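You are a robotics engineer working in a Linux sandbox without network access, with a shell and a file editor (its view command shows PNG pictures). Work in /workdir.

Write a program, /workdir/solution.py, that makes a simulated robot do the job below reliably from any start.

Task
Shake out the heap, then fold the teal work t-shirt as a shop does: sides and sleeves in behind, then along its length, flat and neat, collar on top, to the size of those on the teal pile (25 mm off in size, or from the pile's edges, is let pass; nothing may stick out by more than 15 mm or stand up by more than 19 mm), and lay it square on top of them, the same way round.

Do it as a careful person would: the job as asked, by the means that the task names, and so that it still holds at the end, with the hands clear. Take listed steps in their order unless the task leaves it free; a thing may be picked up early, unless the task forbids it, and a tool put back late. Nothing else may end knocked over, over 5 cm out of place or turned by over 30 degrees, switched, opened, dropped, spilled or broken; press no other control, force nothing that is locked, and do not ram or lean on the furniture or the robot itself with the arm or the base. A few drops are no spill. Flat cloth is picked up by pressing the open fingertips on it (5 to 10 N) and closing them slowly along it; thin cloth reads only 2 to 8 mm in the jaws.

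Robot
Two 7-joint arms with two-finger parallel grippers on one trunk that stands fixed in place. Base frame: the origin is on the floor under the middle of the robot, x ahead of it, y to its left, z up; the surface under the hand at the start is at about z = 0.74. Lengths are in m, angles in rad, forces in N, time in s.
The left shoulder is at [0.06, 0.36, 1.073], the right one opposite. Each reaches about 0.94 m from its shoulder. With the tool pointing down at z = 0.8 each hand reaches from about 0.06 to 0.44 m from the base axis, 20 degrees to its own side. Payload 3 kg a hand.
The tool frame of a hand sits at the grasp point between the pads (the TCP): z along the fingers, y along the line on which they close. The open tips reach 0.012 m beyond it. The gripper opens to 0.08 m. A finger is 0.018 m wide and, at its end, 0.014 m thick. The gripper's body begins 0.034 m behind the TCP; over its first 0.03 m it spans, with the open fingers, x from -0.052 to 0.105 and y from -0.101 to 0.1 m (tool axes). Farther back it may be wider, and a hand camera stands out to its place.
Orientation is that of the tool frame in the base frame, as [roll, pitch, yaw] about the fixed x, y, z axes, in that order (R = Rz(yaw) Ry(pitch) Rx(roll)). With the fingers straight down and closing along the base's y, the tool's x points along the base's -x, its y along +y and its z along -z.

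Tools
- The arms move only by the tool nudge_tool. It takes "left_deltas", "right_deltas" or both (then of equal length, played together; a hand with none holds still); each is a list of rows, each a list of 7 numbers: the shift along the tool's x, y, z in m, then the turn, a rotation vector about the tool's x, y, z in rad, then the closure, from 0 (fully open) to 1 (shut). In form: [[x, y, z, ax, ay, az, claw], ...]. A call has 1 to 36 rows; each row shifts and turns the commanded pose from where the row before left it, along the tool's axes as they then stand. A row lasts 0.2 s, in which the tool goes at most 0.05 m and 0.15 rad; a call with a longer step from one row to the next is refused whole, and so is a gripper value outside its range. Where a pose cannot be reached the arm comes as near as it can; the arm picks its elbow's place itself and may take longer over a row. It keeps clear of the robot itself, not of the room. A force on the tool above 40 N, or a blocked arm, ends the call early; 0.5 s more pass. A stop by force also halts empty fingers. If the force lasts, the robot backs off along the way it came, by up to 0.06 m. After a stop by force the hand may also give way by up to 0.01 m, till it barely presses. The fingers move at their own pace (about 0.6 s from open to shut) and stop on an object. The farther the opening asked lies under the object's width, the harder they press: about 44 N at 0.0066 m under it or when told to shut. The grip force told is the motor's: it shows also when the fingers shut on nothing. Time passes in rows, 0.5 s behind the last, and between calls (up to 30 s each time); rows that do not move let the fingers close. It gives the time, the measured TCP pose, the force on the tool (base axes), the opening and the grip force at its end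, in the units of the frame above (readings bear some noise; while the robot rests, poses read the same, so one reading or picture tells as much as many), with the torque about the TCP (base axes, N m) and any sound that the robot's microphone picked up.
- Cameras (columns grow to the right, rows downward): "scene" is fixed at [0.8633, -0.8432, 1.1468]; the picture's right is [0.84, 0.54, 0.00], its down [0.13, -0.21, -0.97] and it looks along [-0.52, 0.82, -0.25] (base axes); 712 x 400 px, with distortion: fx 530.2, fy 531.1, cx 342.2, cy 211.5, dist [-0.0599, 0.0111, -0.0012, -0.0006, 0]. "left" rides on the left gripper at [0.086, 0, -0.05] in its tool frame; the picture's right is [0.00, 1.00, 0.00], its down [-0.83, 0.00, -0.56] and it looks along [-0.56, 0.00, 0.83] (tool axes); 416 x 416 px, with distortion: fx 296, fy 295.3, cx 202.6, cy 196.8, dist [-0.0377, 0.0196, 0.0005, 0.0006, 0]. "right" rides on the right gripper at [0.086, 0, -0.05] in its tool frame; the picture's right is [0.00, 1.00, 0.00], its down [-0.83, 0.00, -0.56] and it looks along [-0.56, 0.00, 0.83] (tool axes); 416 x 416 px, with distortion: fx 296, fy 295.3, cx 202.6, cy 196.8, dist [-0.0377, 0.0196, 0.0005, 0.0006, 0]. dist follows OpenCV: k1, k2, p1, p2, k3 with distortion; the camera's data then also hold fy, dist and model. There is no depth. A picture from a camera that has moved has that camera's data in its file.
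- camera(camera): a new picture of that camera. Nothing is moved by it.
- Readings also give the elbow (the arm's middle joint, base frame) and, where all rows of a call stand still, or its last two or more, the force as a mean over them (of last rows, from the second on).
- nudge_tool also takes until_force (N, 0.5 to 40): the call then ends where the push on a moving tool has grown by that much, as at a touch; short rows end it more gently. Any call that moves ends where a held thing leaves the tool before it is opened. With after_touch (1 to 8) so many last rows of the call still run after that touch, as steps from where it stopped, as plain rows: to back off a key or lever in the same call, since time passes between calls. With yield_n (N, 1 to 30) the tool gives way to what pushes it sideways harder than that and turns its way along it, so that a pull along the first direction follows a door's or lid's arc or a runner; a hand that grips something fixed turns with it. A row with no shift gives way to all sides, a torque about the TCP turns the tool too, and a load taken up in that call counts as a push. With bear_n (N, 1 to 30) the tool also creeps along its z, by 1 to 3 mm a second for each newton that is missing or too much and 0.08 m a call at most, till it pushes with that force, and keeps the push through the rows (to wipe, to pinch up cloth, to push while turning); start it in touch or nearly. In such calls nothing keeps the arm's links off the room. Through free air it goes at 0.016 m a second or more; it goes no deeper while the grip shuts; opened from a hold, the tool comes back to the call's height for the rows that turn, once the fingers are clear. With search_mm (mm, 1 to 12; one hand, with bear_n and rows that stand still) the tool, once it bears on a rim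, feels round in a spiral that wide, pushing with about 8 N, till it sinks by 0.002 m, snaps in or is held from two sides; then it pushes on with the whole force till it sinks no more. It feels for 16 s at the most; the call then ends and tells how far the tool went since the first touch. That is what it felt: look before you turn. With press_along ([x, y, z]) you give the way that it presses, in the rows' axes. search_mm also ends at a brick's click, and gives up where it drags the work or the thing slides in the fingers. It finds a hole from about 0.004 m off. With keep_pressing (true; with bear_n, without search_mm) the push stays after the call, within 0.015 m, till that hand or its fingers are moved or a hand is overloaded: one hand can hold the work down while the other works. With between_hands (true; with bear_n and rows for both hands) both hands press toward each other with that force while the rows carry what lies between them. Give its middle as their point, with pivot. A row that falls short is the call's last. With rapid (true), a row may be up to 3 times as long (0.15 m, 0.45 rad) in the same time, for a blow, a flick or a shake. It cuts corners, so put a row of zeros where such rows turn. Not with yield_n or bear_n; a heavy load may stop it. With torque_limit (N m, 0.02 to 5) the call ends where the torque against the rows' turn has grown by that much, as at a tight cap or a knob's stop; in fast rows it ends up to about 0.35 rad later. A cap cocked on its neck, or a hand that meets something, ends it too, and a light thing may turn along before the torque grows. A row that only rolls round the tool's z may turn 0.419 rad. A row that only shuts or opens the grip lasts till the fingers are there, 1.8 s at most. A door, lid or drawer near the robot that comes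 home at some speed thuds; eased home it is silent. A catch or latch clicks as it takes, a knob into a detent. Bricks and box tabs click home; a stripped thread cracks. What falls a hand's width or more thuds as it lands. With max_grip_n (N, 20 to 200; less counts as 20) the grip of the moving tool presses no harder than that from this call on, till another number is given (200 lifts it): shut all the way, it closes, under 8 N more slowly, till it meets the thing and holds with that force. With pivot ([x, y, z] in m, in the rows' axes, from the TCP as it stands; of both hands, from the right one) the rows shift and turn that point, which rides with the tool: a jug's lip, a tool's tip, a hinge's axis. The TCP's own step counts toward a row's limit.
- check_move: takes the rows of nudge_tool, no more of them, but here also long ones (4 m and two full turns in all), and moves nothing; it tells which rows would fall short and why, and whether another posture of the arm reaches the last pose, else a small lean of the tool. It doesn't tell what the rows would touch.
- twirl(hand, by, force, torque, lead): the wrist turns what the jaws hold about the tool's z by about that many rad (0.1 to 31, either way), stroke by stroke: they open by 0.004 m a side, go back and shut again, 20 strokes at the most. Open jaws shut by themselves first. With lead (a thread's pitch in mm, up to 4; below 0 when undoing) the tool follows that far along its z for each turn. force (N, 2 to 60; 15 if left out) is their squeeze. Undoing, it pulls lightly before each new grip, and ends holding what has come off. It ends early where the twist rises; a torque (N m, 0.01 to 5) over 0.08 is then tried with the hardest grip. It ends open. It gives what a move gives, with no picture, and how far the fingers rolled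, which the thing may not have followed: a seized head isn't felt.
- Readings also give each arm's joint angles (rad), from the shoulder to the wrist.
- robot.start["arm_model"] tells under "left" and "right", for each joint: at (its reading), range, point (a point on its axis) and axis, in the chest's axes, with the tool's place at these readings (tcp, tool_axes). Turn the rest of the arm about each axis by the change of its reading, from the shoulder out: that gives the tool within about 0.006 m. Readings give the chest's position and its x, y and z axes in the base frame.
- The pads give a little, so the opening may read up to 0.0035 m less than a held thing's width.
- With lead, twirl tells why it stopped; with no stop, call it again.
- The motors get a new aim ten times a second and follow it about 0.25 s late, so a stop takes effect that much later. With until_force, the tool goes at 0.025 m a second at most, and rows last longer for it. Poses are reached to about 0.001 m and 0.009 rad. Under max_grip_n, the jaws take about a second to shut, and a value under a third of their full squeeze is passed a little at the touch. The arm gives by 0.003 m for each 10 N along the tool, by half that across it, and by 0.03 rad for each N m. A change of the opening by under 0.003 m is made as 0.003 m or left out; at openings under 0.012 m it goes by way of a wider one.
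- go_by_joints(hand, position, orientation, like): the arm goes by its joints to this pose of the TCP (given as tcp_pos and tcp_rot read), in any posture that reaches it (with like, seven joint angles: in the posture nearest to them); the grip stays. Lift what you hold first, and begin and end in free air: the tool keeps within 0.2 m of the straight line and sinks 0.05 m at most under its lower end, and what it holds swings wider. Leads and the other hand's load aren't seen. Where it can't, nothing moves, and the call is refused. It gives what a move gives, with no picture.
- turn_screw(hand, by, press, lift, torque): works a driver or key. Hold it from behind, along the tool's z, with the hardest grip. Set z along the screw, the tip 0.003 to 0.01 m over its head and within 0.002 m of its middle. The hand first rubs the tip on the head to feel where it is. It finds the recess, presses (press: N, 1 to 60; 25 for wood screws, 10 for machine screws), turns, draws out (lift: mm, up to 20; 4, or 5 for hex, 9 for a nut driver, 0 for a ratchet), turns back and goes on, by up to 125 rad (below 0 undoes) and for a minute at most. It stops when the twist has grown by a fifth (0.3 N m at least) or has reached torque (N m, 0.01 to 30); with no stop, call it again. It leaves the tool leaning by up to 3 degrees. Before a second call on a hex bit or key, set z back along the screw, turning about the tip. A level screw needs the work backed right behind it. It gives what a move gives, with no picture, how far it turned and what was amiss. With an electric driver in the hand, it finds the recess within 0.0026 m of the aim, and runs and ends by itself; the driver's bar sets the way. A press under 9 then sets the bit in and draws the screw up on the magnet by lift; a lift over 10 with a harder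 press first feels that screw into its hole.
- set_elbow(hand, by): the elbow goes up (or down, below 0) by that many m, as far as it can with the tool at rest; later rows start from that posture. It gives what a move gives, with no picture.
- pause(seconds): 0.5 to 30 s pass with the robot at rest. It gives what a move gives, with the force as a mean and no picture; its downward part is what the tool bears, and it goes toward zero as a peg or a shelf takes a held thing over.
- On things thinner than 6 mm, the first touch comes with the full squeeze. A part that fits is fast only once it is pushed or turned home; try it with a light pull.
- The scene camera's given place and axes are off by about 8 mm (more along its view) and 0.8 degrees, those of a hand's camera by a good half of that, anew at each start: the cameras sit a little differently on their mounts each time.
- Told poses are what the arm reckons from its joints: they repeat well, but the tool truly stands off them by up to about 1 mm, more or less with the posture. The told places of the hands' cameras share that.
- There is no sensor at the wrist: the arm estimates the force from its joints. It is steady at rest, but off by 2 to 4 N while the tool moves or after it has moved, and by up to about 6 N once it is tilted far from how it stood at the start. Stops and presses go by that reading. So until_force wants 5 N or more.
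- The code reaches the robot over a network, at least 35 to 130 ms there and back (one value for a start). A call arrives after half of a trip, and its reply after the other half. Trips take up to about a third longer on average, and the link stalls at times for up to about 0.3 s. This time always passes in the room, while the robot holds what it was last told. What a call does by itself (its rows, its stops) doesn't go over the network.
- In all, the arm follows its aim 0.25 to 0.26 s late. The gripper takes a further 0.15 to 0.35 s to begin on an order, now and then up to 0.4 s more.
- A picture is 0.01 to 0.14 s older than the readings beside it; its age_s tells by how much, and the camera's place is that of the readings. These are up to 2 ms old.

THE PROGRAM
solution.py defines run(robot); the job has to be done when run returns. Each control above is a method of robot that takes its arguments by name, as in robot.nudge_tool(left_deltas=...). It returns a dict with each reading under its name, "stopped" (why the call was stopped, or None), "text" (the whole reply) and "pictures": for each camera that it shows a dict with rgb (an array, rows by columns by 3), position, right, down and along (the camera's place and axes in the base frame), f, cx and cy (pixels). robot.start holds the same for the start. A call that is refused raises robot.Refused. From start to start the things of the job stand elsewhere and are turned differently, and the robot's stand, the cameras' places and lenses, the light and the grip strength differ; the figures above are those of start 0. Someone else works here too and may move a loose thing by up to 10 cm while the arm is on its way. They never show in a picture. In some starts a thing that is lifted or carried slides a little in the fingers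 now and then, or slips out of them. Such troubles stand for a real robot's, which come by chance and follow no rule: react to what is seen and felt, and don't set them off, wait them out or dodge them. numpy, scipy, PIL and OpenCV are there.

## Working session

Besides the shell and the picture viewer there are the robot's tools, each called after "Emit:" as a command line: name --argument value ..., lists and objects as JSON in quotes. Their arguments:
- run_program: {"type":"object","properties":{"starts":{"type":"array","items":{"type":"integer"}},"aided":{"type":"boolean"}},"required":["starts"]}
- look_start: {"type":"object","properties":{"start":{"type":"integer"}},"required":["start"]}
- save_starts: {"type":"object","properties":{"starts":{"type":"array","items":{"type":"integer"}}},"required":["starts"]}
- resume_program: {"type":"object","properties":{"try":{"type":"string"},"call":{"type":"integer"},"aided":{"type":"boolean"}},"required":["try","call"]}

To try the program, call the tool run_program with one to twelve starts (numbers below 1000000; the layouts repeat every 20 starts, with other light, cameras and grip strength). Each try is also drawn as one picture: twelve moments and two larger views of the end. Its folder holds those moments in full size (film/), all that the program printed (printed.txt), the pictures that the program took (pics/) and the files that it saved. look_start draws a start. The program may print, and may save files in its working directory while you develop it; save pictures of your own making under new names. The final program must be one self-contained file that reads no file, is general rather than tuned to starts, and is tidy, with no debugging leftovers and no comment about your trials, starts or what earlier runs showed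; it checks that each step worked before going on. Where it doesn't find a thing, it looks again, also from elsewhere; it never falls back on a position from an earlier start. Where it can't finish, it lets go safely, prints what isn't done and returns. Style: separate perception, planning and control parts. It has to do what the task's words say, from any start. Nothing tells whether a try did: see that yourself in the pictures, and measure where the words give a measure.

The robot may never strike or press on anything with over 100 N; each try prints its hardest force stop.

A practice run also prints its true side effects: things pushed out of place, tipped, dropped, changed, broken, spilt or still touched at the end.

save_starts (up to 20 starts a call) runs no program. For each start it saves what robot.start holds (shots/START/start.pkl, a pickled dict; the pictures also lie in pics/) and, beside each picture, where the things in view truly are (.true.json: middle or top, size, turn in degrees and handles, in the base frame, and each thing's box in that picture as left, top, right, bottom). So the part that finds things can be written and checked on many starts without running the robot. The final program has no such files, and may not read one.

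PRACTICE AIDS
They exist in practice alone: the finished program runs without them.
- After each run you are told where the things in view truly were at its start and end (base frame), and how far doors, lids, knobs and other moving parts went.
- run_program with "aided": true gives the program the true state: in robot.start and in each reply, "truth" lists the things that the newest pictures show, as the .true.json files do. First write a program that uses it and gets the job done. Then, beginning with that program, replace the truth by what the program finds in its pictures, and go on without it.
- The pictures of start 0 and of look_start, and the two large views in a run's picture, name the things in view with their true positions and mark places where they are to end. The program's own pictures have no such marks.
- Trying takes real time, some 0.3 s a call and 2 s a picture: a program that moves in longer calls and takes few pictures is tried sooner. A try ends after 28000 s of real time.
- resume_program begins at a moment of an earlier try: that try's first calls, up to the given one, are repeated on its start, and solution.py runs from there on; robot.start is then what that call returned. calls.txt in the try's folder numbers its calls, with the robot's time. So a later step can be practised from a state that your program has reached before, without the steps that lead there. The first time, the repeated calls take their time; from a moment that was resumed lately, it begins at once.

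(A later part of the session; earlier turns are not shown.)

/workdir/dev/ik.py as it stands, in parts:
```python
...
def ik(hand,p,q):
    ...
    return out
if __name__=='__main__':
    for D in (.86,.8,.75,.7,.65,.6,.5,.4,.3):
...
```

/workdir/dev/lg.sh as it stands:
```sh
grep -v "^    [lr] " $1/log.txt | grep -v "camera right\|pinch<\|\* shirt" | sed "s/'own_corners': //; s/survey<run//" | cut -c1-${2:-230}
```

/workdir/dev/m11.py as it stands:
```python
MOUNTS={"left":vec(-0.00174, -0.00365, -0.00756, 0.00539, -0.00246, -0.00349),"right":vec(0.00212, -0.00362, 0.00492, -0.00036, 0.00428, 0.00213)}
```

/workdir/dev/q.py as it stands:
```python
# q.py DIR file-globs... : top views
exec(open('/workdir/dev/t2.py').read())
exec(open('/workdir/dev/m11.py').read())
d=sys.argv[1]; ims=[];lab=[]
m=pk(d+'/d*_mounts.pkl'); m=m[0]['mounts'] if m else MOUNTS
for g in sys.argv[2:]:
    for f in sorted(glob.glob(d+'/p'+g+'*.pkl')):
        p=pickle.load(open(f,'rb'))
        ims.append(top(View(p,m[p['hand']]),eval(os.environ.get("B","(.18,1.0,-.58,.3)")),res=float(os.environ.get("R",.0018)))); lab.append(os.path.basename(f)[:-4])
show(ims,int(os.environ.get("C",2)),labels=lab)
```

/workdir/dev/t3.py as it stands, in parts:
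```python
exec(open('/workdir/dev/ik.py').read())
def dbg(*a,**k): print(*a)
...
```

```bash
cd /workdir; sed -i "s/if __name__=='__main__':\n    for D//" dev/ik.py; python3 - <<'EOF'
s=open('/workdir/dev/ik.py').read(); open('/workdir/dev/ik.py','w').write(s[:s.index("if __name__")])
EOF
cut -c1-200 runs/021_start11/log.txt | grep -v "camera right" | sed "s/'own_corners': //" | cut -c1-175; rm -f dev/v.png; B="(.2,.8,-.95,.1)" R=.0018 C=3 python3 dev/q.py runs/021_start11 '0[01]*survey_left' '*survey_right' '*inspect_right'
```

```text
#1 survey<fold_length t=220.5 real=570  
    l p=[0.47  0.011 1.35 ] F=[2.3, -0.1, 0.8] w=0.0783 q=[0.4, 0.1, 0.2, 1.2, 0.3, 2.0, 0.7] 
    r p=[ 0.468 -0.42   1.348] F=[2.1, -1.3, 1.1] w=0.0778 q=[-0.2, -0.2, 0.0, 1.5, -0.1, 2.1, -0.1]
#2 camera left {[[0.838, 0.075, 0.755], [0.871, -0.092, 0.752], [0.364, -0.233, 0.759], [0.386, -0.128, 0.767]], 'neck': [0.247, -0.174, 0.707], 'top_z': 0.799, 'lies_open': 0
  * shirt [ 0.485 -0.738] 0.112 0.153
  * body [ 0.867 -0.017] 13.918 0.667 0.245
  * edges [[123, 123, 121, 122, 122, 123, 123, 122, 121, 123, 123], [114, 113, 116, 120, 122, 122, 123, 123, 123, 122, 122]]
  * length fold -0.313 -0.090
#4 pinch<fold_length t=225.3 real=582  
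    l p=[0.757 0.06  0.763] F=[0.8, 1.2, 1.3] w=0.0493 q=[0.3, 1.1, 0.1, 1.1, -0.1, 0.9, -0.9] 
    r p=[ 0.801 -0.133  0.763] F=[0.9, -0.4, 1.6] w=0.0489 q=[0.2, 1.2, 0.2, 1.0, -0.3, 1.0, -1.4]
#5 press<pinch t=226.3 real=590  
    l p=[0.757 0.06  0.76 ] F=[1.3, 1.6, 2.2] w=0.0493 q=[0.3, 1.1, 0.1, 1.1, -0.1, 0.9, -0.9] 
    r p=[ 0.802 -0.132  0.759] F=[-1.1, 0.2, 2.5] w=0.0489 q=[0.2, 1.2, 0.2, 1.0, -0.3, 1.0, -1.4]
#6 pinch<fold_length t=231.9 real=630  
    l p=[0.757 0.059 0.757] F=[-1.5, -0.8, 6.7] w=0.0061 q=[0.3, 1.1, 0.1, 1.1, -0.1, 0.9, -0.9] 
    r p=[ 0.802 -0.132  0.757] F=[0.7, -0.9, 6.8] w=0.0029 q=[0.2, 1.2, 0.2, 1.0, -0.3, 1.0, -1.4]
#7 fold_length<run t=235.7 real=663  
    l p=[ 0.362 -0.04   0.786] F=[0.8, -0.4, 2.0] w=0.0037 q=[0.7, 0.4, 0.2, 2.4, -0.3, 0.4, -0.2] 
    r p=[ 0.408 -0.23   0.788] F=[0.5, -1.6, 2.3] w=0.0029 q=[0.0, 0.2, 0.2, 2.8, -0.3, 0.2, -1.2]
#8 let_go<fold_length t=238.1 real=685  
    l p=[ 0.363 -0.039  0.885] F=[0.4, -0.1, -0.1] w=0.0496 q=[0.6, 0.2, 0.3, 2.4, -0.1, 0.6, -0.3] 
    r p=[ 0.408 -0.229  0.888] F=[0.4, -1.3, 0.4] w=0.0496 q=[-0.1, -0.2, 0.4, 2.8, 0.2, 0.5, -1.6]
#9 survey<stack t=241.6 real=690  
    l p=[0.47  0.01  1.351] F=[0.5, 0.8, 1.8] w=0.0796 q=[0.4, 0.1, 0.2, 1.2, 0.3, 2.0, 0.7] 
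    r p=[ 0.469 -0.421  1.348] F=[0.4, 0.6, -0.3] w=0.0796 q=[-0.5, -0.2, 0.3, 1.5, -0.0, 2.1, -0.2]
#10 camera left {[[0.436, -0.049, 0.791], [0.477, -0.21, 0.775], [0.371, -0.231, 0.758], [0.394, -0.124, 0.763]], 'neck': [0.247, -0.17, 0.712], 'top_z': 0.808, 'lies_open': 0
  * shirt [ 0.485 -0.738] 0.112 0.078
  * push [ 0.485 -0.738] 6.404 [ 0.46  -0.434] 12.000
#12 push_board<stack t=246.6 real=696  
    r p=[ 0.5   -0.93   0.762] F=[1.8, 0.0, -0.2] w=0.0796 q=[-1.0, 1.1, 0.1, 1.0, 0.1, 1.2, -2.7]
#13 press<push_board t=247.6 real=698  
    r p=[ 0.5   -0.928  0.758] F=[1.6, -1.8, -0.1] w=0.0796 q=[-1.0, 1.1, 0.1, 1.1, 0.1, 1.2, -2.7]
#14 push_board<stack t=254.8 real=713  
    r p=[ 0.491 -0.6    0.763] F=[2.0, -4.1, 8.9] w=0.0796 q=[-0.8, 0.5, 0.2, 2.2, 0.2, 0.6, -2.5]
#15 camera scene {[[0.436, -0.049, 0.791], [0.477, -0.21, 0.775], [0.371, -0.231, 0.758], [0.394, -0.124, 0.763]], 'neck': [0.247, -0.17, 0.712], 'top_z': 0.808, 'lies_open': 
#16 push_board<stack t=255.8 real=718 stopped in row 2 (right hand): the force on the tool passed its limit at 40 N (the readings are from after the stop); the commanded pose 
    r p=[ 0.493 -0.608  0.763] F=[0.8, -2.6, 3.2] w=0.0796 q=[-0.8, 0.5, 0.2, 2.2, 0.2, 0.6, -2.5]
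```

View /workdir/dev/v.png

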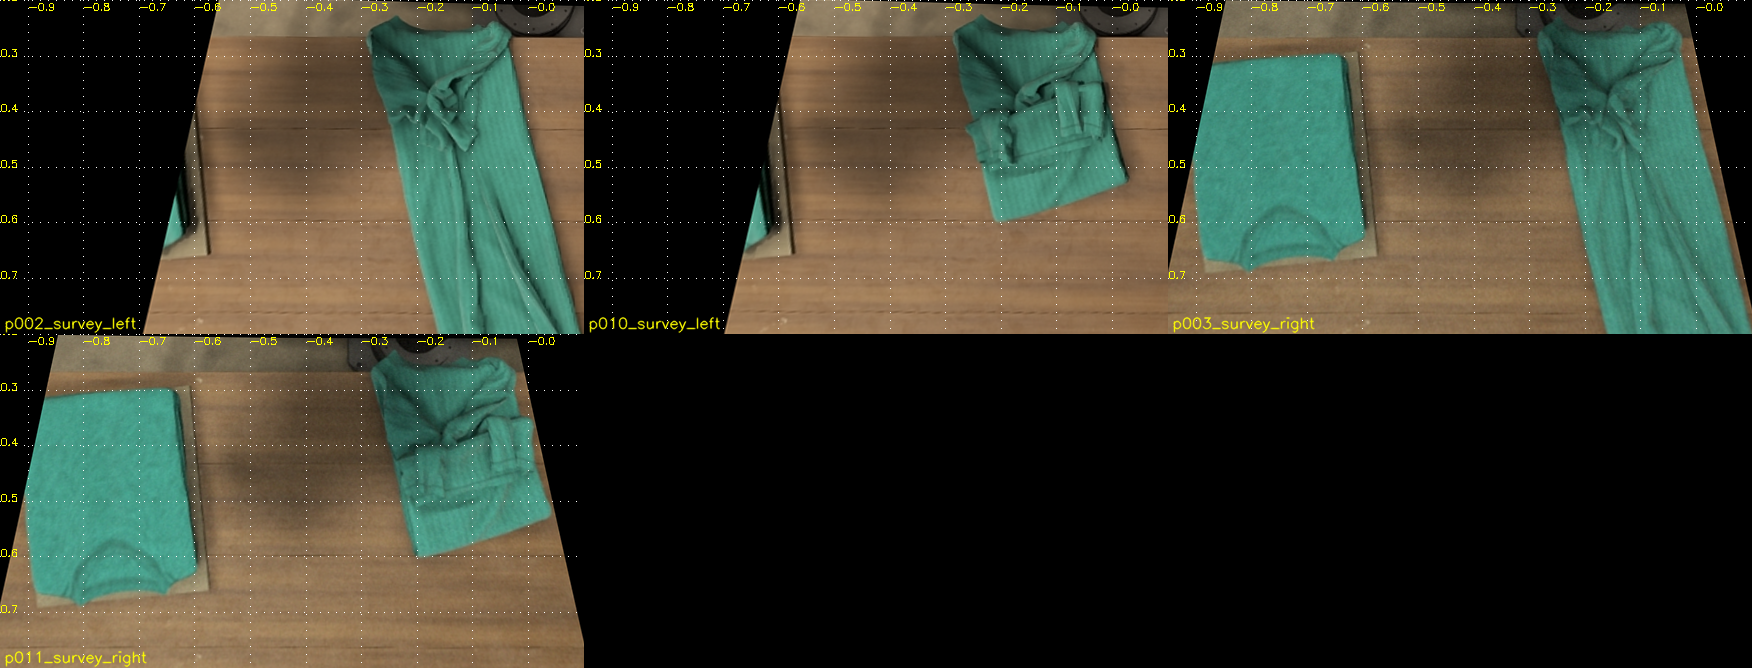

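```bash
cd /workdir; ls; ls runs; wc -l src/*; cat build.py; cat src/1_head.py src/2_see.py
```

```text
build.py
dev
pics
runs
shots
solution.py
src
src_old1
start0
002_start1
003_start0
004_start0
004_start1
004_start12
004_start4
005_start4
006_start12
007_start1
008_start1
009_start1
010_start0
010_start1
010_start11
010_start18
010_start9
011_start0
011_start1
011_start11
011_start14
011_start18
011_start2
011_start3
011_start4
011_start5
011_start6
011_start7
011_start8
012_start0
012_start1
012_start11
012_start14
012_start18
012_start2
012_start3
012_start4
012_start5
012_start6
012_start7
012_start8
013_start11
014_start11
015_start11
016_start11
017_start11
018_start11
019_start11
020_start11
021_start11
   63 src/1_head.py
  299 src/2_see.py
  170 src/3_plan.py
   98 src/4_ctrl.py
  312 src/5_job.py
   45 src/9_dev.py
  987 total
import sys,glob
final='--final' in sys.argv
extra=[a for a in sys.argv[1:] if a.endswith('.py')]
parts=[f for f in sorted(glob.glob('/workdir/src/[1-8]*.py'))]
text=''.join(open(f).read() for f in parts+extra)
if final: text=''.join(l for l in text.splitlines(True) if not l.rstrip().endswith('#DEV'))
else: text+=open('/workdir/src/9_dev.py').read()
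open('/workdir/solution.py','w').write(text)
compile(text,'solution.py','exec'); print(len(text.splitlines()),'lines')
"""Shake out a t-shirt, fold it as a shop does and lay it square on the pile."""
import cv2
import numpy as np
from scipy.optimize import least_squares
from scipy.spatial.transform import Rotation

TABLE = 0.74
HANDS = ("left", "right")
OTHER = {"left": "right", "right": "left"}
SIDE = {"left": 1, "right": -1}
SHOULDER = {"left": np.array([0.06, 0.36, 1.073]), "right": np.array([0.06, -0.36, 1.073])}
REACH = (0.27, 0.87)
QUARTER = np.pi / 2
rad = np.radians


class Trouble(Exception):
    """A step did not come out as it should."""


def vec(*values):
    return np.array(values, float)


def norm(v):
    return float(np.linalg.norm(v))


def unit(v):
    return np.asarray(v, float) / max(norm(v), 1e-9)


def heading(a):
    return vec(np.cos(a), np.sin(a))


def angle(v):
    return float(np.arctan2(v[1], v[0]))


def perp(v):
    return vec(-v[1], v[0])


def wrap(a, period=2 * np.pi):
    return (a + period / 2) % period - period / 2


class Frame:
    """Axes on the table: v runs along the heading, u to the left of it."""

    def __init__(self, origin, turn):
        self.origin, self.turn = np.asarray(origin, float), turn
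        self.along, self.across = heading(turn), perp(heading(turn))

    def point(self, v, u):
        return self.origin + np.multiply.outer(v, self.along) + np.multiply.outer(u, self.across)

    def coords(self, points):
        offset = np.asarray(points)[..., :2] - self.origin
        return offset @ self.along, offset @ self.across


# ---------------------------------------------------------------- perception

CELL = 0.002
MAP_ORIGIN = vec(0.14, -1.12)
MAP_SHAPE = (500, 780)
MAP_POINTS = MAP_ORIGIN + CELL * np.stack(np.indices(MAP_SHAPE), -1)
ON_TABLE = (abs(MAP_POINTS[..., 0] - 0.68) < 0.4) & (MAP_POINTS[..., 1] < 0.17)
MOUNT_SPREAD = vec(0.004, 0.004, 0.004, 0.008, 0.008, 0.008)
PILE_TOP = 0.785
HEM = (0.40, 0.54)


def at_height(points, z):
    points = np.asarray(points, float)
    return np.concatenate([points, np.full(points.shape[:-1] + (1,), z)], -1)


def cells(points):
    """Map columns and rows of table points, in OpenCV's order."""
    return ((np.asarray(points) - MAP_ORIGIN) / CELL)[..., ::-1]


def disc(radius):
    size = 2 * int(round(radius)) + 1
    return cv2.getStructuringElement(cv2.MORPH_ELLIPSE, (size, size))


class View:
    """One picture with its camera model and its cloth pixels."""

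    def __init__(self, picture, mount=np.zeros(6)):
        self.rgb = np.asarray(picture["rgb"])
        self.told_eye = np.asarray(picture["position"], float)
        self.told_axes = np.array([picture["right"], picture["down"], picture["along"]], float)
        self.focal = vec(picture["f"], picture.get("fy", picture["f"]))
        self.centre = vec(picture["cx"], picture["cy"])
        self.dist = np.array(picture.get("dist", [0] * 5), float)
        self.remount(mount)
        red, green, blue = cv2.split(cv2.GaussianBlur(self.rgb.astype(np.float32), (0, 0), 0.7))
        self.cloth = (green - red > 0.14 * (green + red) + 2) & (green > 0.85 * blue)
        rows, columns = np.indices(self.cloth.shape)
        self.clear = (rows < self.centre[1] + 0.26 * self.focal[1]) | (abs(columns - self.centre[0]) < 0.27 * self.focal[0])

    def remount(self, mount):
        """Correct the told camera place by a shift and a turn in the camera's own axes."""
        self.eye = self.told_eye + mount[:3] @ self.told_axes
        self.axes = Rotation.from_rotvec(mount[3:]).as_matrix().T @ self.told_axes

    def project(self, points):
        local = (np.asarray(points, float) - self.eye) @ self.axes.T
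        depth = np.maximum(local[..., 2], 1e-6)
        x, y = local[..., 0] / depth, local[..., 1] / depth
        k1, k2, p1, p2, k3 = self.dist
        r2 = np.minimum(x * x + y * y, 2.0)
        gain = 1 + r2 * (k1 + r2 * (k2 + r2 * k3))
        u = x * gain + 2 * p1 * x * y + p2 * (r2 + 2 * x * x)
        v = y * gain + p1 * (r2 + 2 * y * y) + 2 * p2 * x * y
        return np.clip(self.centre + self.focal * np.stack([u, v], -1), -3000, 3000)

    def on_plane(self, pixels, z):
        matrix = np.eye(3)
        matrix[[0, 1], [0, 1]], matrix[:2, 2] = self.focal, self.centre
        flat = cv2.undistortPoints(np.asarray(pixels, float).reshape(-1, 1, 2), matrix, self.dist)
        rays = at_height(flat[:, 0], 1.0) @ self.axes
        return self.eye[:2] + rays[:, :2] * (z - self.eye[2]) / rays[:, 2:]

    def sample(self, image, points):
        """The image's values at a two-dimensional array of points in space."""
        pixels = self.project(points).astype(np.float32)
        return cv2.remap(image.astype(np.float32), pixels[..., 0], pixels[..., 1], cv2.INTER_LINEAR)

    def from_above(self, image, z):
        return self.sample(image, at_height(MAP_POINTS, z))

    def beside(self, pile):
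        """The pixels that do not show the pile."""
        box = np.concatenate([at_height(pile.corners(0.012), z) for z in (TABLE, PILE_TOP + 0.005)])
        hidden = np.zeros(self.cloth.shape, np.uint8)
        if ((box - self.eye) @ self.axes[2]).min() > 0.05:
            cv2.fillConvexPoly(hidden, cv2.convexHull(self.project(box).astype(np.int32)), 1)
        return hidden == 0

    def grain(self):
        """The fine pattern of the table top on the map, and where it can be seen."""
        bare = cv2.erode((self.clear & ~self.cloth).astype(np.uint8), disc(5))
        seen = (self.from_above(bare, TABLE) > 0.99) & ON_TABLE
        shade = self.from_above(np.log(self.rgb.mean(2) + 8), TABLE)
        weight = seen.astype(np.float32)
        fine, broad = (cv2.GaussianBlur(shade * weight, (0, 0), s) / (cv2.GaussianBlur(weight, (0, 0), s) + 1e-6)
                       for s in (0.9, 5))
        return np.clip(fine - broad, -0.06, 0.06) * weight, seen


def match_grain(first, second, search):
    """Places of the table top that two grain maps both show: (place, place, weight matrix)."""
    half = 28
    for row in range(half + search, MAP_SHAPE[0] - half - search, half):
        for column in range(half + search, MAP_SHAPE[1] - half - search, half):
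            inner = np.s_[row - half:row + half + 1, column - half:column + half + 1]
            outer = np.s_[row - half - search:row + half + search + 1, column - half - search:column + half + search + 1]
            if (first[1][inner] & second[1][inner]).mean() < 0.7:
                continue
            score = cv2.matchTemplate(second[0][outer], first[0][inner], cv2.TM_CCOEFF_NORMED)
            _, best, _, (c, r) = cv2.minMaxLoc(score)
            if best < 0.4 or min(r, c) < 1 or max(r, c) >= 2 * search:
                continue
            near = score[r - 1:r + 2, c - 1:c + 2]
            slope = vec(near[2, 1] - near[0, 1], near[1, 2] - near[1, 0]) / 2
            bend = np.maximum(2 * best - vec(near[2, 1] + near[0, 1], near[1, 2] + near[1, 0]), 1e-3)
            shift = vec(r, c) - search + slope / bend
            yield MAP_POINTS[row, column], MAP_POINTS[row, column] + CELL * shift, np.sqrt(bend / 0.2)


def calibrate(views):
    """The mount correction under which the views of one camera agree on the table's grain."""
    mount = np.zeros(6)
    for search in (16, 5):
        grains = [view.grain() for view in views]
        pairs = []
        for i, j in zip(*np.triu_indices(len(views), 1)):
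            found = list(match_grain(grains[i], grains[j], search))
            if found:
                a, b, weights = map(np.array, zip(*found))
                pairs.append((views[i], views[i].project(at_height(a, TABLE)),
                              views[j], views[j].project(at_height(b, TABLE)), weights))

        def misfit(trial):
            for view in views:
                view.remount(trial)
            gaps = [((one.on_plane(p, TABLE) - two.on_plane(q, TABLE)) * w).ravel() for one, p, two, q, w in pairs]
            return np.concatenate(gaps + [0.001 * trial / MOUNT_SPREAD])

        for scale in (0.004, 0.0007):
            mount = least_squares(misfit, mount, loss="cauchy", f_scale=scale, x_scale=MOUNT_SPREAD).x
        r = misfit(mount)
        dbg('calib', mount[:3] * 1e3, np.degrees(mount[3:]), [len(p[1]) for p in pairs], np.percentile(abs(r), [50, 80]) * 1e3)  #DEV
    return mount


class Rectangle(Frame):
    """A folded shirt or the pile, seen from above; the origin is its middle."""

    def __init__(self, origin, turn, length, width):
        super().__init__(origin, turn)
        self.length, self.width = length, width

    def corners(self, margin=0.0):
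        return self.point(vec(-1, -1, 1, 1) * (self.length / 2 + margin),
                          vec(-1, 1, 1, -1) * (self.width / 2 + margin))


class Patch:
    """A connected piece of cloth on the table map."""

    def __init__(self, mask):
        contours, _ = cv2.findContours(mask.astype(np.uint8), cv2.RETR_EXTERNAL, cv2.CHAIN_APPROX_NONE)
        contour = max(contours, key=len)
        self.mask = cv2.drawContours(np.zeros(MAP_SHAPE, np.uint8), [contour], -1, 1, -1) > 0
        self.outline = MAP_ORIGIN + CELL * contour[:, 0, ::-1]
        self.points = MAP_POINTS[self.mask]
        self.area = len(self.points) * CELL ** 2
        self.middle = self.points.mean(0)

    def inward(self, place, radius=0.06):
        near = self.points[np.linalg.norm(self.points - place, axis=1) < radius]
        return unit(near.mean(0) - place)

    def tip(self, way):
        """The end that lies farthest along a direction."""
        reach = self.points @ way
        return self.points[reach > reach.max() - 0.005].mean(0)

    def lobes(self):
        """Places on the outline, those that stick out most first."""
        kernel = disc(0.1 / CELL).astype(np.float32)
        filled = cv2.filter2D(self.mask.astype(np.float32), -1, kernel / kernel.sum())
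        columns, rows = np.round(cells(self.outline)).astype(int).T
        found = []
        for place in self.outline[np.argsort(filled[rows, columns])]:
            if all(norm(place - other) > 0.08 for other in found):
                found.append(place)
        return found


def patches(mask, least=0.004):
    """The pieces of a mask, the largest first."""
    clean = cv2.morphologyEx(mask.astype(np.uint8), cv2.MORPH_OPEN, disc(1))
    clean = cv2.morphologyEx(clean, cv2.MORPH_CLOSE, disc(2))
    _, labels, stats, _ = cv2.connectedComponentsWithStats(clean)
    order = 1 + np.argsort(-stats[1:, cv2.CC_STAT_AREA])
    return [Patch(labels == k) for k in order if stats[k, cv2.CC_STAT_AREA] * CELL ** 2 > least]


def find_shirt(views, pile, z=TABLE + 0.005):
    """The largest piece of cloth beside the pile that no view shows as bare table."""
    cloth, bare = np.zeros((2, *MAP_SHAPE), bool)
    for view in views:
        cloth |= view.from_above(view.cloth & view.beside(pile), z) > 0.5
        bare |= view.from_above(~view.cloth & view.clear & view.beside(pile), z) > 0.5
    found = patches(cloth & ~bare, 0.001)
    return found[0] if found else None


def find_pile(view):
    """The piece of cloth that fills its bounding rectangle best."""
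    best, best_fill = None, 0.88
    for patch in patches(view.from_above(view.cloth, PILE_TOP) > 0.5, 0.05):
        middle, size, degrees = cv2.minAreaRect(patch.outline.astype(np.float32))
        turn = wrap(rad(degrees) + (QUARTER if size[1] > size[0] else 0), np.pi)
        fill = patch.area / (size[0] * size[1])
        if fill > best_fill:
            best, best_fill = Rectangle(middle, turn, max(size), min(size)), fill
    return best


def track_pile(view, pile):
    """The pile near its last known place, also where the shirt lies against it."""
    step, half = 0.004, 0.28
    grid = step * (np.stack(np.indices((201, 201)), -1) - 100)
    seen = view.sample(view.cloth, at_height(pile.origin + grid, PILE_TOP))
    count = int(half / step)
    local = grid[100 - count:101 + count, 100 - count:101 + count]
    best = (0.6, pile)
    for turn in pile.turn + rad(np.arange(-30, 31, 2)):
        v, u = Frame((0, 0), turn).coords(local)
        outside = np.maximum(abs(v) - pile.length / 2, abs(u) - pile.width / 2)
        inner, outer = (outside < 0) & (outside > -0.04), (outside > 0) & (outside < 0.04)
        template = (inner / inner.sum() - outer / outer.sum()).astype(np.float32)
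        _, score, _, (column, row) = cv2.minMaxLoc(cv2.matchTemplate(seen, template, cv2.TM_CCORR))
        if score > best[0]:
            middle = pile.origin + grid[row + count, column + count]
            best = (score, Rectangle(middle, turn, pile.length, pile.width))
    return best[1]


def hanging_length(view, pile, grip):
    """How far the cloth hangs down from a grip, seen from the side."""
    normal = unit(grip[:2] - view.eye[:2])
    drop, aside = np.meshgrid(np.arange(0.05, 0.9, 0.004), np.arange(-0.25, 0.25, 0.004), indexing="ij")
    sheet = np.dstack([grip[:2] + aside[..., None] * perp(normal), grip[2] - drop])
    seen = (view.sample(view.cloth & view.beside(pile), sheet) > 0.5).astype(np.uint8)
    count, labels, stats, _ = cv2.connectedComponentsWithStats(seen)
    if count < 2:
        return 0.0
    largest = labels == 1 + np.argmax(stats[1:, cv2.CC_STAT_AREA])
    return float(drop[largest].max()) if drop[largest].min() < 0.25 else 0.0


def find_hem(patch):
    """The two square corners of a straight far edge, by hand; None if the hem does not lie out."""
    corners = {hand: patch.tip(unit(vec(1, SIDE[hand]))) for hand in HANDS}
    edge = corners["left"] - corners["right"]
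    frame = Frame((corners["left"] + corners["right"]) / 2, angle(edge) - QUARTER)
    v, u = frame.coords(patch.points)
    behind = (v > -0.16) & (abs(u) < norm(edge) / 2)
    filled = behind.sum() * CELL ** 2 / max(0.16 * norm(edge), 1e-9)
    beside = ((v > -0.16) & (abs(u) > norm(edge) / 2 + 0.04)).sum() * CELL ** 2
    dbg('hem?', norm(edge), filled, v.max(), beside)  #DEV
    return corners if HEM[0] < norm(edge) < HEM[1] and filled > 0.88 and v.max() < 0.03 and beside < 0.002 else None


def fit_body(patch, guess):
    """The frame of a shirt or strip that lies flat: origin in the middle of the hem, v away from the collar."""
    frame = guess
    for _ in range(3):
        v, u = frame.coords(patch.points)
        hem = np.percentile(v, 99)
        levels = hem - np.arange(0.05, 0.36, 0.02)
        spans = np.array([(u[band].min(), u[band].max()) for band in (abs(v - level) < 0.01 for level in levels) if band.any()])
        if len(spans) < len(levels):
            raise Trouble("the shirt does not lie out at full length")
        slope, offset = np.polyfit(levels, spans.mean(1), 1)
        frame = Frame(frame.point(hem, offset + slope * hem), frame.turn + np.arctan(slope))
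    hem = end_of(patch, frame)
    return Rectangle(frame.point(hem, 0), frame.turn, hem - frame.coords(patch.points)[0].min(),
                     float(np.median(np.ptp(spans, axis=1))))


def end_of(patch, frame):
    """How far along the frame the middle of the cloth reaches."""
    v, u = frame.coords(patch.points)
    return float(np.median([v[abs(u - level) < 0.01].max(initial=-1) for level in np.linspace(-0.1, 0.1, 11)]))


def edge_at(patch, frame, level, side):
    """How far to one side the cloth reaches at a level along the frame."""
    v, u = frame.coords(patch.points)
    return float((side * u[abs(v - level) < 0.012]).max(initial=0))


def sleeve_end(patch, body, side, hand):
    """The outermost place (v, u) of a sleeve that lies on the table within a hand's reach."""
    v, u = body.coords(patch.points)
    inside = cv2.erode((patch.mask & ON_TABLE).astype(np.uint8), disc(6))[patch.mask] > 0
    near = np.linalg.norm(patch.points - SHOULDER[hand][:2], axis=1) < REACH[1] - 0.01
    best = np.argmax(np.where(inside & near, side * u - 8 * (v + 0.72 * body.length) ** 2, -np.inf))
    return v[best], side * u[best]
```

```bash
cd /workdir; cat src/3_plan.py src/4_ctrl.py
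```

```text
# ------------------------------------------------------------------ planning
# A pose is [x, y, z, yaw, lean_x, lean_y, closure]. With yaw 0 the jaws close along y and the
# camera is on the robot's side; lean is the way the fingers point off the vertical, times the angle.
# A closure of NaN leaves the jaws as they are.

DOWN = np.diag([-1.0, 1.0, -1.0])
CAMERA_PLACE = vec(0.086, 0, -0.05)
CAMERA_AXIS = vec(-0.561, 0, 0.828)
KEEP = np.nan
FINGER_HALF = 0.012
BOARD_RIM = 0.014


def tool_axes(yaw, lean):
    tilt = Rotation.from_rotvec([lean[1], -lean[0], 0])
    return (tilt * Rotation.from_rotvec([0, 0, yaw])).as_matrix() @ DOWN


def azimuth(hand, place):
    return angle(np.asarray(place)[:2] - SHOULDER[hand][:2])


def middle_yaw(hand, place):
    """The yaw at which the wrist stands in the middle of its range."""
    return azimuth(hand, place) - SIDE[hand] * np.pi / 4


def stretch(hand, place, lean):
    """The distance from shoulder to wrist that a pose needs; the arm allows 0.719 m."""
    fingers = tool_axes(0, lean)[:, 2]
    flange = np.asarray(place) - 0.21 * fingers - SHOULDER[hand]
    along = flange @ fingers
    return np.hypot(along, norm(flange - along * fingers) - 0.088)


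def easy_lean(hand, place, way=None, most=90, limit=0.68):
    """The least lean along a direction that keeps the elbow bent."""
    way = heading(azimuth(hand, place)) if way is None else way
    tilts = rad(np.arange(0, most + 1.0, 2))
    needs = np.array([stretch(hand, place, tilt * way) for tilt in tilts])
    return tilts[np.argmax(needs <= max(limit, needs.min() + 0.004))] * way


def pose(hand, place, yaw=None, lean=None, closure=KEEP):
    yaw = azimuth(hand, place) if yaw is None else yaw
    lean = easy_lean(hand, place) if lean is None else lean
    if np.isscalar(lean):
        lean = lean * heading(azimuth(hand, place))
    middle = middle_yaw(hand, place)
    return vec(*place, middle + wrap(yaw - middle), *lean, closure)


def camera_pose(hand, eye, target, yaw=None):
    """The pose that puts a hand's camera at a place and aims it at a target."""
    sight = unit(target - eye)
    yaw = angle(sight) if yaw is None else yaw
    lean = least_squares(lambda lean: tool_axes(yaw, lean) @ CAMERA_AXIS - sight, [0, 0]).x
    return pose(hand, eye - tool_axes(yaw, lean) @ CAMERA_PLACE, yaw, lean, 0.0)


def shifted(start, dx=0.0, dy=0.0, dz=0.0, closure=None):
    moved = start + vec(dx, dy, dz, 0, 0, 0, 0)
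    if closure is not None:
        moved[6] = closure
    return moved


def turn_between(a, b):
    return Rotation.from_matrix(tool_axes(a[3], a[4:6]).T @ tool_axes(b[3], b[4:6])).magnitude()


def interpolate(starts, ways, step, turn):
    """One pose per row for each hand; the hands pass their way points together."""
    now, paths = dict(starts), {hand: [] for hand in ways}
    for k in range(max(map(len, ways.values()))):
        goals, count = {}, 1
        for hand, way in ways.items():
            goal = way[min(k, len(way) - 1)]
            goals[hand] = np.where(np.isnan(goal), now[hand], goal)
            marks = np.linspace(now[hand], goals[hand], 5)
            turned = sum(turn_between(a, b) for a, b in zip(marks, marks[1:]))
            count = max(count, int(np.ceil(max(norm(marks[-1, :3] - marks[0, :3]) / step, turned / turn))))
        for hand in ways:
            paths[hand] += list(np.linspace(now[hand], goals[hand], count + 1)[1:])
        now = goals
    return paths


def calmed(path, rows):
    """A path averaged over one swing of the hanging cloth, so that it leaves no swing behind."""
    padded = np.array([path[0]] * (rows - 1) + list(path) + [path[-1]] * (rows - 1))
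    return [padded[k:k + rows].mean(0) for k in range(len(path) + rows - 1)]


def to_rows(place, axes, path, scale=1):
    """Poses as steps in the tool's own axes."""
    rows = []
    for goal in path:
        shift = axes.T @ (goal[:3] - place)
        turn = Rotation.from_matrix(axes.T @ tool_axes(goal[3], goal[4:6])).as_rotvec()
        shift *= min(1, 0.0499 * scale / max(norm(shift), 1e-9))
        turn *= min(1, 0.1499 * scale / max(norm(turn), 1e-9))
        rows.append([*map(float, shift), *map(float, turn), float(np.clip(goal[6], 0, 1))])
        place, axes = place + axes @ shift, axes @ Rotation.from_rotvec(turn).as_matrix()
    return rows


def pinch_pose(hand, place, closing, near_yaw=None):
    """Fingertips on the cloth, closing along a direction, with the wrist in easy range.

    Far out the hand has to lean. It then closes across its reach with the camera on the high side,
    so that both fingertips and nothing else meet the table."""
    tcp = vec(*place, TABLE + 0.012)
    lean = easy_lean(hand, tcp, most=34, limit=0.70)
    if norm(lean) > rad(5):
        return pose(hand, tcp, azimuth(hand, place) + np.pi, lean)
    near_yaw = middle_yaw(hand, place) if near_yaw is None else near_yaw
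    return pose(hand, tcp, near_yaw + wrap(angle(closing) + QUARTER - near_yaw, np.pi), 0)


def can_pinch(hand, place):
    return REACH[0] < norm(place - SHOULDER[hand][:2]) < REACH[1]


def sheet_pose(hand, place, yaw, forward):
    """A hand that holds up an edge: it leans only across that edge."""
    return pose(hand, place, yaw, easy_lean(hand, place, forward))


def upright_pose(hand, place, yaw):
    """A hand as upright as its reach allows."""
    return pose(hand, place, yaw, easy_lean(hand, place, most=60, limit=0.70))


def low_pose(hand, place, most=50):
    """A hand that reaches across under the other arm: the farther out, the flatter."""
    far = norm(place[:2] - SHOULDER[hand][:2])
    return pose(hand, place, azimuth(hand, place) + np.pi, rad(np.clip(110 * (far - 0.35), 0, most)))


def fold_arc(grip, landing, rise, first, last):
    """Places on a flattened half circle from a grip to its landing, at two heights over the table."""
    return [vec(*(grip + (landing - grip) * (1 - np.cos(t)) / 2),
                TABLE + first + (last - first) * t / np.pi + rise * norm(landing - grip) / 2 * np.sin(t))
            for t in np.linspace(0, np.pi, 9)[1:]]


def push_track(pile, goal, side):
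    """Where two fingertips go, and which way they face, to push the board by one long edge.

    The board runs on an arc; the push is set off its middle by what the turn and the drift need."""
    travel, turn = goal.origin - pile.origin, goal.turn - pile.turn
    arm = pile.width / 2 + BOARD_RIM
    drift = np.clip(wrap(angle(travel) - (pile.turn + turn / 2 - side * QUARTER)), -0.5, 0.5)
    offset = np.clip(-arm * np.tan(drift) - arm ** 2 * turn / max(norm(travel), 0.05), -0.11, 0.11)
    track = []
    for t in np.linspace(0, 1, 7):
        facing = pile.turn + t * turn - side * QUARTER
        middle = pile.origin + t * travel - turn / 2 * t * (1 - t) * perp(travel)
        track.append((Frame(middle, facing).point(-arm - FINGER_HALF, offset), facing))
    return track


def laying_track(pile, length):
    """Places (v, z) of the fold while a hanging packet is laid from the pile's far end to its near end."""
    near, top = -pile.length / 2 + 0.016, PILE_TOP + 0.003
    return [(near + length + 0.015, top + length + 0.03), (near + length - 0.045, top + length - 0.035),
            (near + 0.03, top + 0.06), (near, top + 0.035)]


# ------------------------------------------------------------------- control

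PINCH_OPENING = 1 - 0.05 / 0.08
PINCH_FORCE = 7
HELD_WIDTH = 0.0015


class Arms:
    """Moves the two hands and keeps their newest readings."""

    def __init__(self, robot):
        self.robot = robot
        self.readings = dict(robot.start)
        self.mounts = {hand: np.zeros(6) for hand in HANDS}
        self.closure = {hand: 1.0 if self.width(hand) < 0.02 else 0.0 for hand in HANDS}

    def place(self, hand):
        return np.array(self.readings[hand + "_tcp_pos"], float)

    def axes(self, hand):
        return Rotation.from_euler("xyz", self.readings[hand + "_tcp_rot"]).as_matrix()

    def width(self, hand):
        return self.readings[hand + "_gripper_width"]

    def holds(self, hand):
        return self.closure[hand] > 0.9 and self.width(hand) > HELD_WIDTH

    def here(self, hand):
        axes, place = self.axes(hand), self.place(hand)
        lean = unit(axes[:2, 2]) * np.arccos(np.clip(-axes[2, 2], -1, 1))
        level = tool_axes(0, lean)
        yaw = np.arctan2(-axes[:, 0] @ level[:, 1], axes[:, 0] @ level[:, 0])
        guess = azimuth(hand, place) + SIDE[hand] * self.readings[hand + "_joint angles"][6]
        return vec(*place, guess + wrap(yaw - guess), *lean, KEEP)

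    def send(self, rows, **options):
        try:
            reply = self.robot.nudge_tool(**{hand + "_deltas": r for hand, r in rows.items()}, **options)
        except self.robot.Refused as refusal:
            raise Trouble(f"a move was refused: {refusal}") from refusal
        self.readings.update(reply)
        self.closure.update({hand: r[-1][6] for hand, r in rows.items()})
        if reply.get("stopped") and "until_force" not in options:
            raise Trouble(reply["stopped"])

    def play(self, paths, slack=0.03, **options):
        scale = 3 if options.get("rapid") else 1
        for first in range(0, max(map(len, paths.values())), 36):
            self.send({hand: to_rows(self.place(hand), self.axes(hand), path[first:first + 36], scale)
                       for hand, path in paths.items()}, **options)
        for hand, path in paths.items():
            miss = norm(self.place(hand) - path[-1][:3])
            if miss > .006: dbg('SHORT', hand, miss, path[-1])  #DEV
            if miss > slack:
                raise Trouble(f"the {hand} hand did not get to its place")

    def go(self, ways, step=0.048, turn=0.14, calm=0, **options):
        """Move hands through way points: {hand: pose or list of poses}."""
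        ways = {hand: way if isinstance(way, list) else [way] for hand, way in ways.items()}
        starts = {hand: shifted(self.here(hand), closure=self.closure[hand]) for hand in ways}
        paths = interpolate(starts, ways, step, turn)
        if calm:
            paths = {hand: calmed([starts[hand]] + path, calm)[1:] for hand, path in paths.items()}
        self.play(paths, **options)

    def look(self, hand):
        reply = self.robot.camera(camera=hand)
        self.readings.update(reply)
        return View(reply["pictures"][hand], self.mounts[hand])

    def press(self, hands, force, closure):
        self.send({hand: [[0] * 6 + [closure]] * 2 for hand in hands}, bear_n=force)

    def pinch(self, poses, opening=PINCH_OPENING):
        """Press the open fingertips on the cloth and close them along it."""
        self.go({hand: [shifted(p, dz=0.07, closure=opening), shifted(p, dz=0.01, closure=opening)]
                 for hand, p in poses.items()}, slack=0.012)
        self.press(poses, PINCH_FORCE, opening)
        self.send({hand: [[0] * 6 + [1]] for hand in poses}, bear_n=PINCH_FORCE)
        self.check_grip(poses)

    def check_grip(self, hands):
        for hand in hands:
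            if not self.holds(hand):
                raise Trouble(f"the {hand} hand holds no cloth")

    def let_go(self, hands, rise=0.1):
        """Open the jaws and draw them off the cloth."""
        heights = [0.001, 0.002, 0.003, 0.004, 0.005, 0.02, *np.linspace(0.02, rise, 2 + int(rise / 0.05))[1:]]
        self.play({hand: [shifted(self.here(hand), dz=dz, closure=PINCH_OPENING) for dz in heights] for hand in hands})

    def wipe_off(self, hands, stroke):
        """Open the jaws and stroke the pinched edge over as they leave."""
        self.send({hand: [[0] * 6 + [0.7]] for hand in hands})
        self.go({hand: [shifted(self.here(hand), *stroke, dz) for dz in (0.002, 0.1)] for hand in hands}, step=0.03)
```

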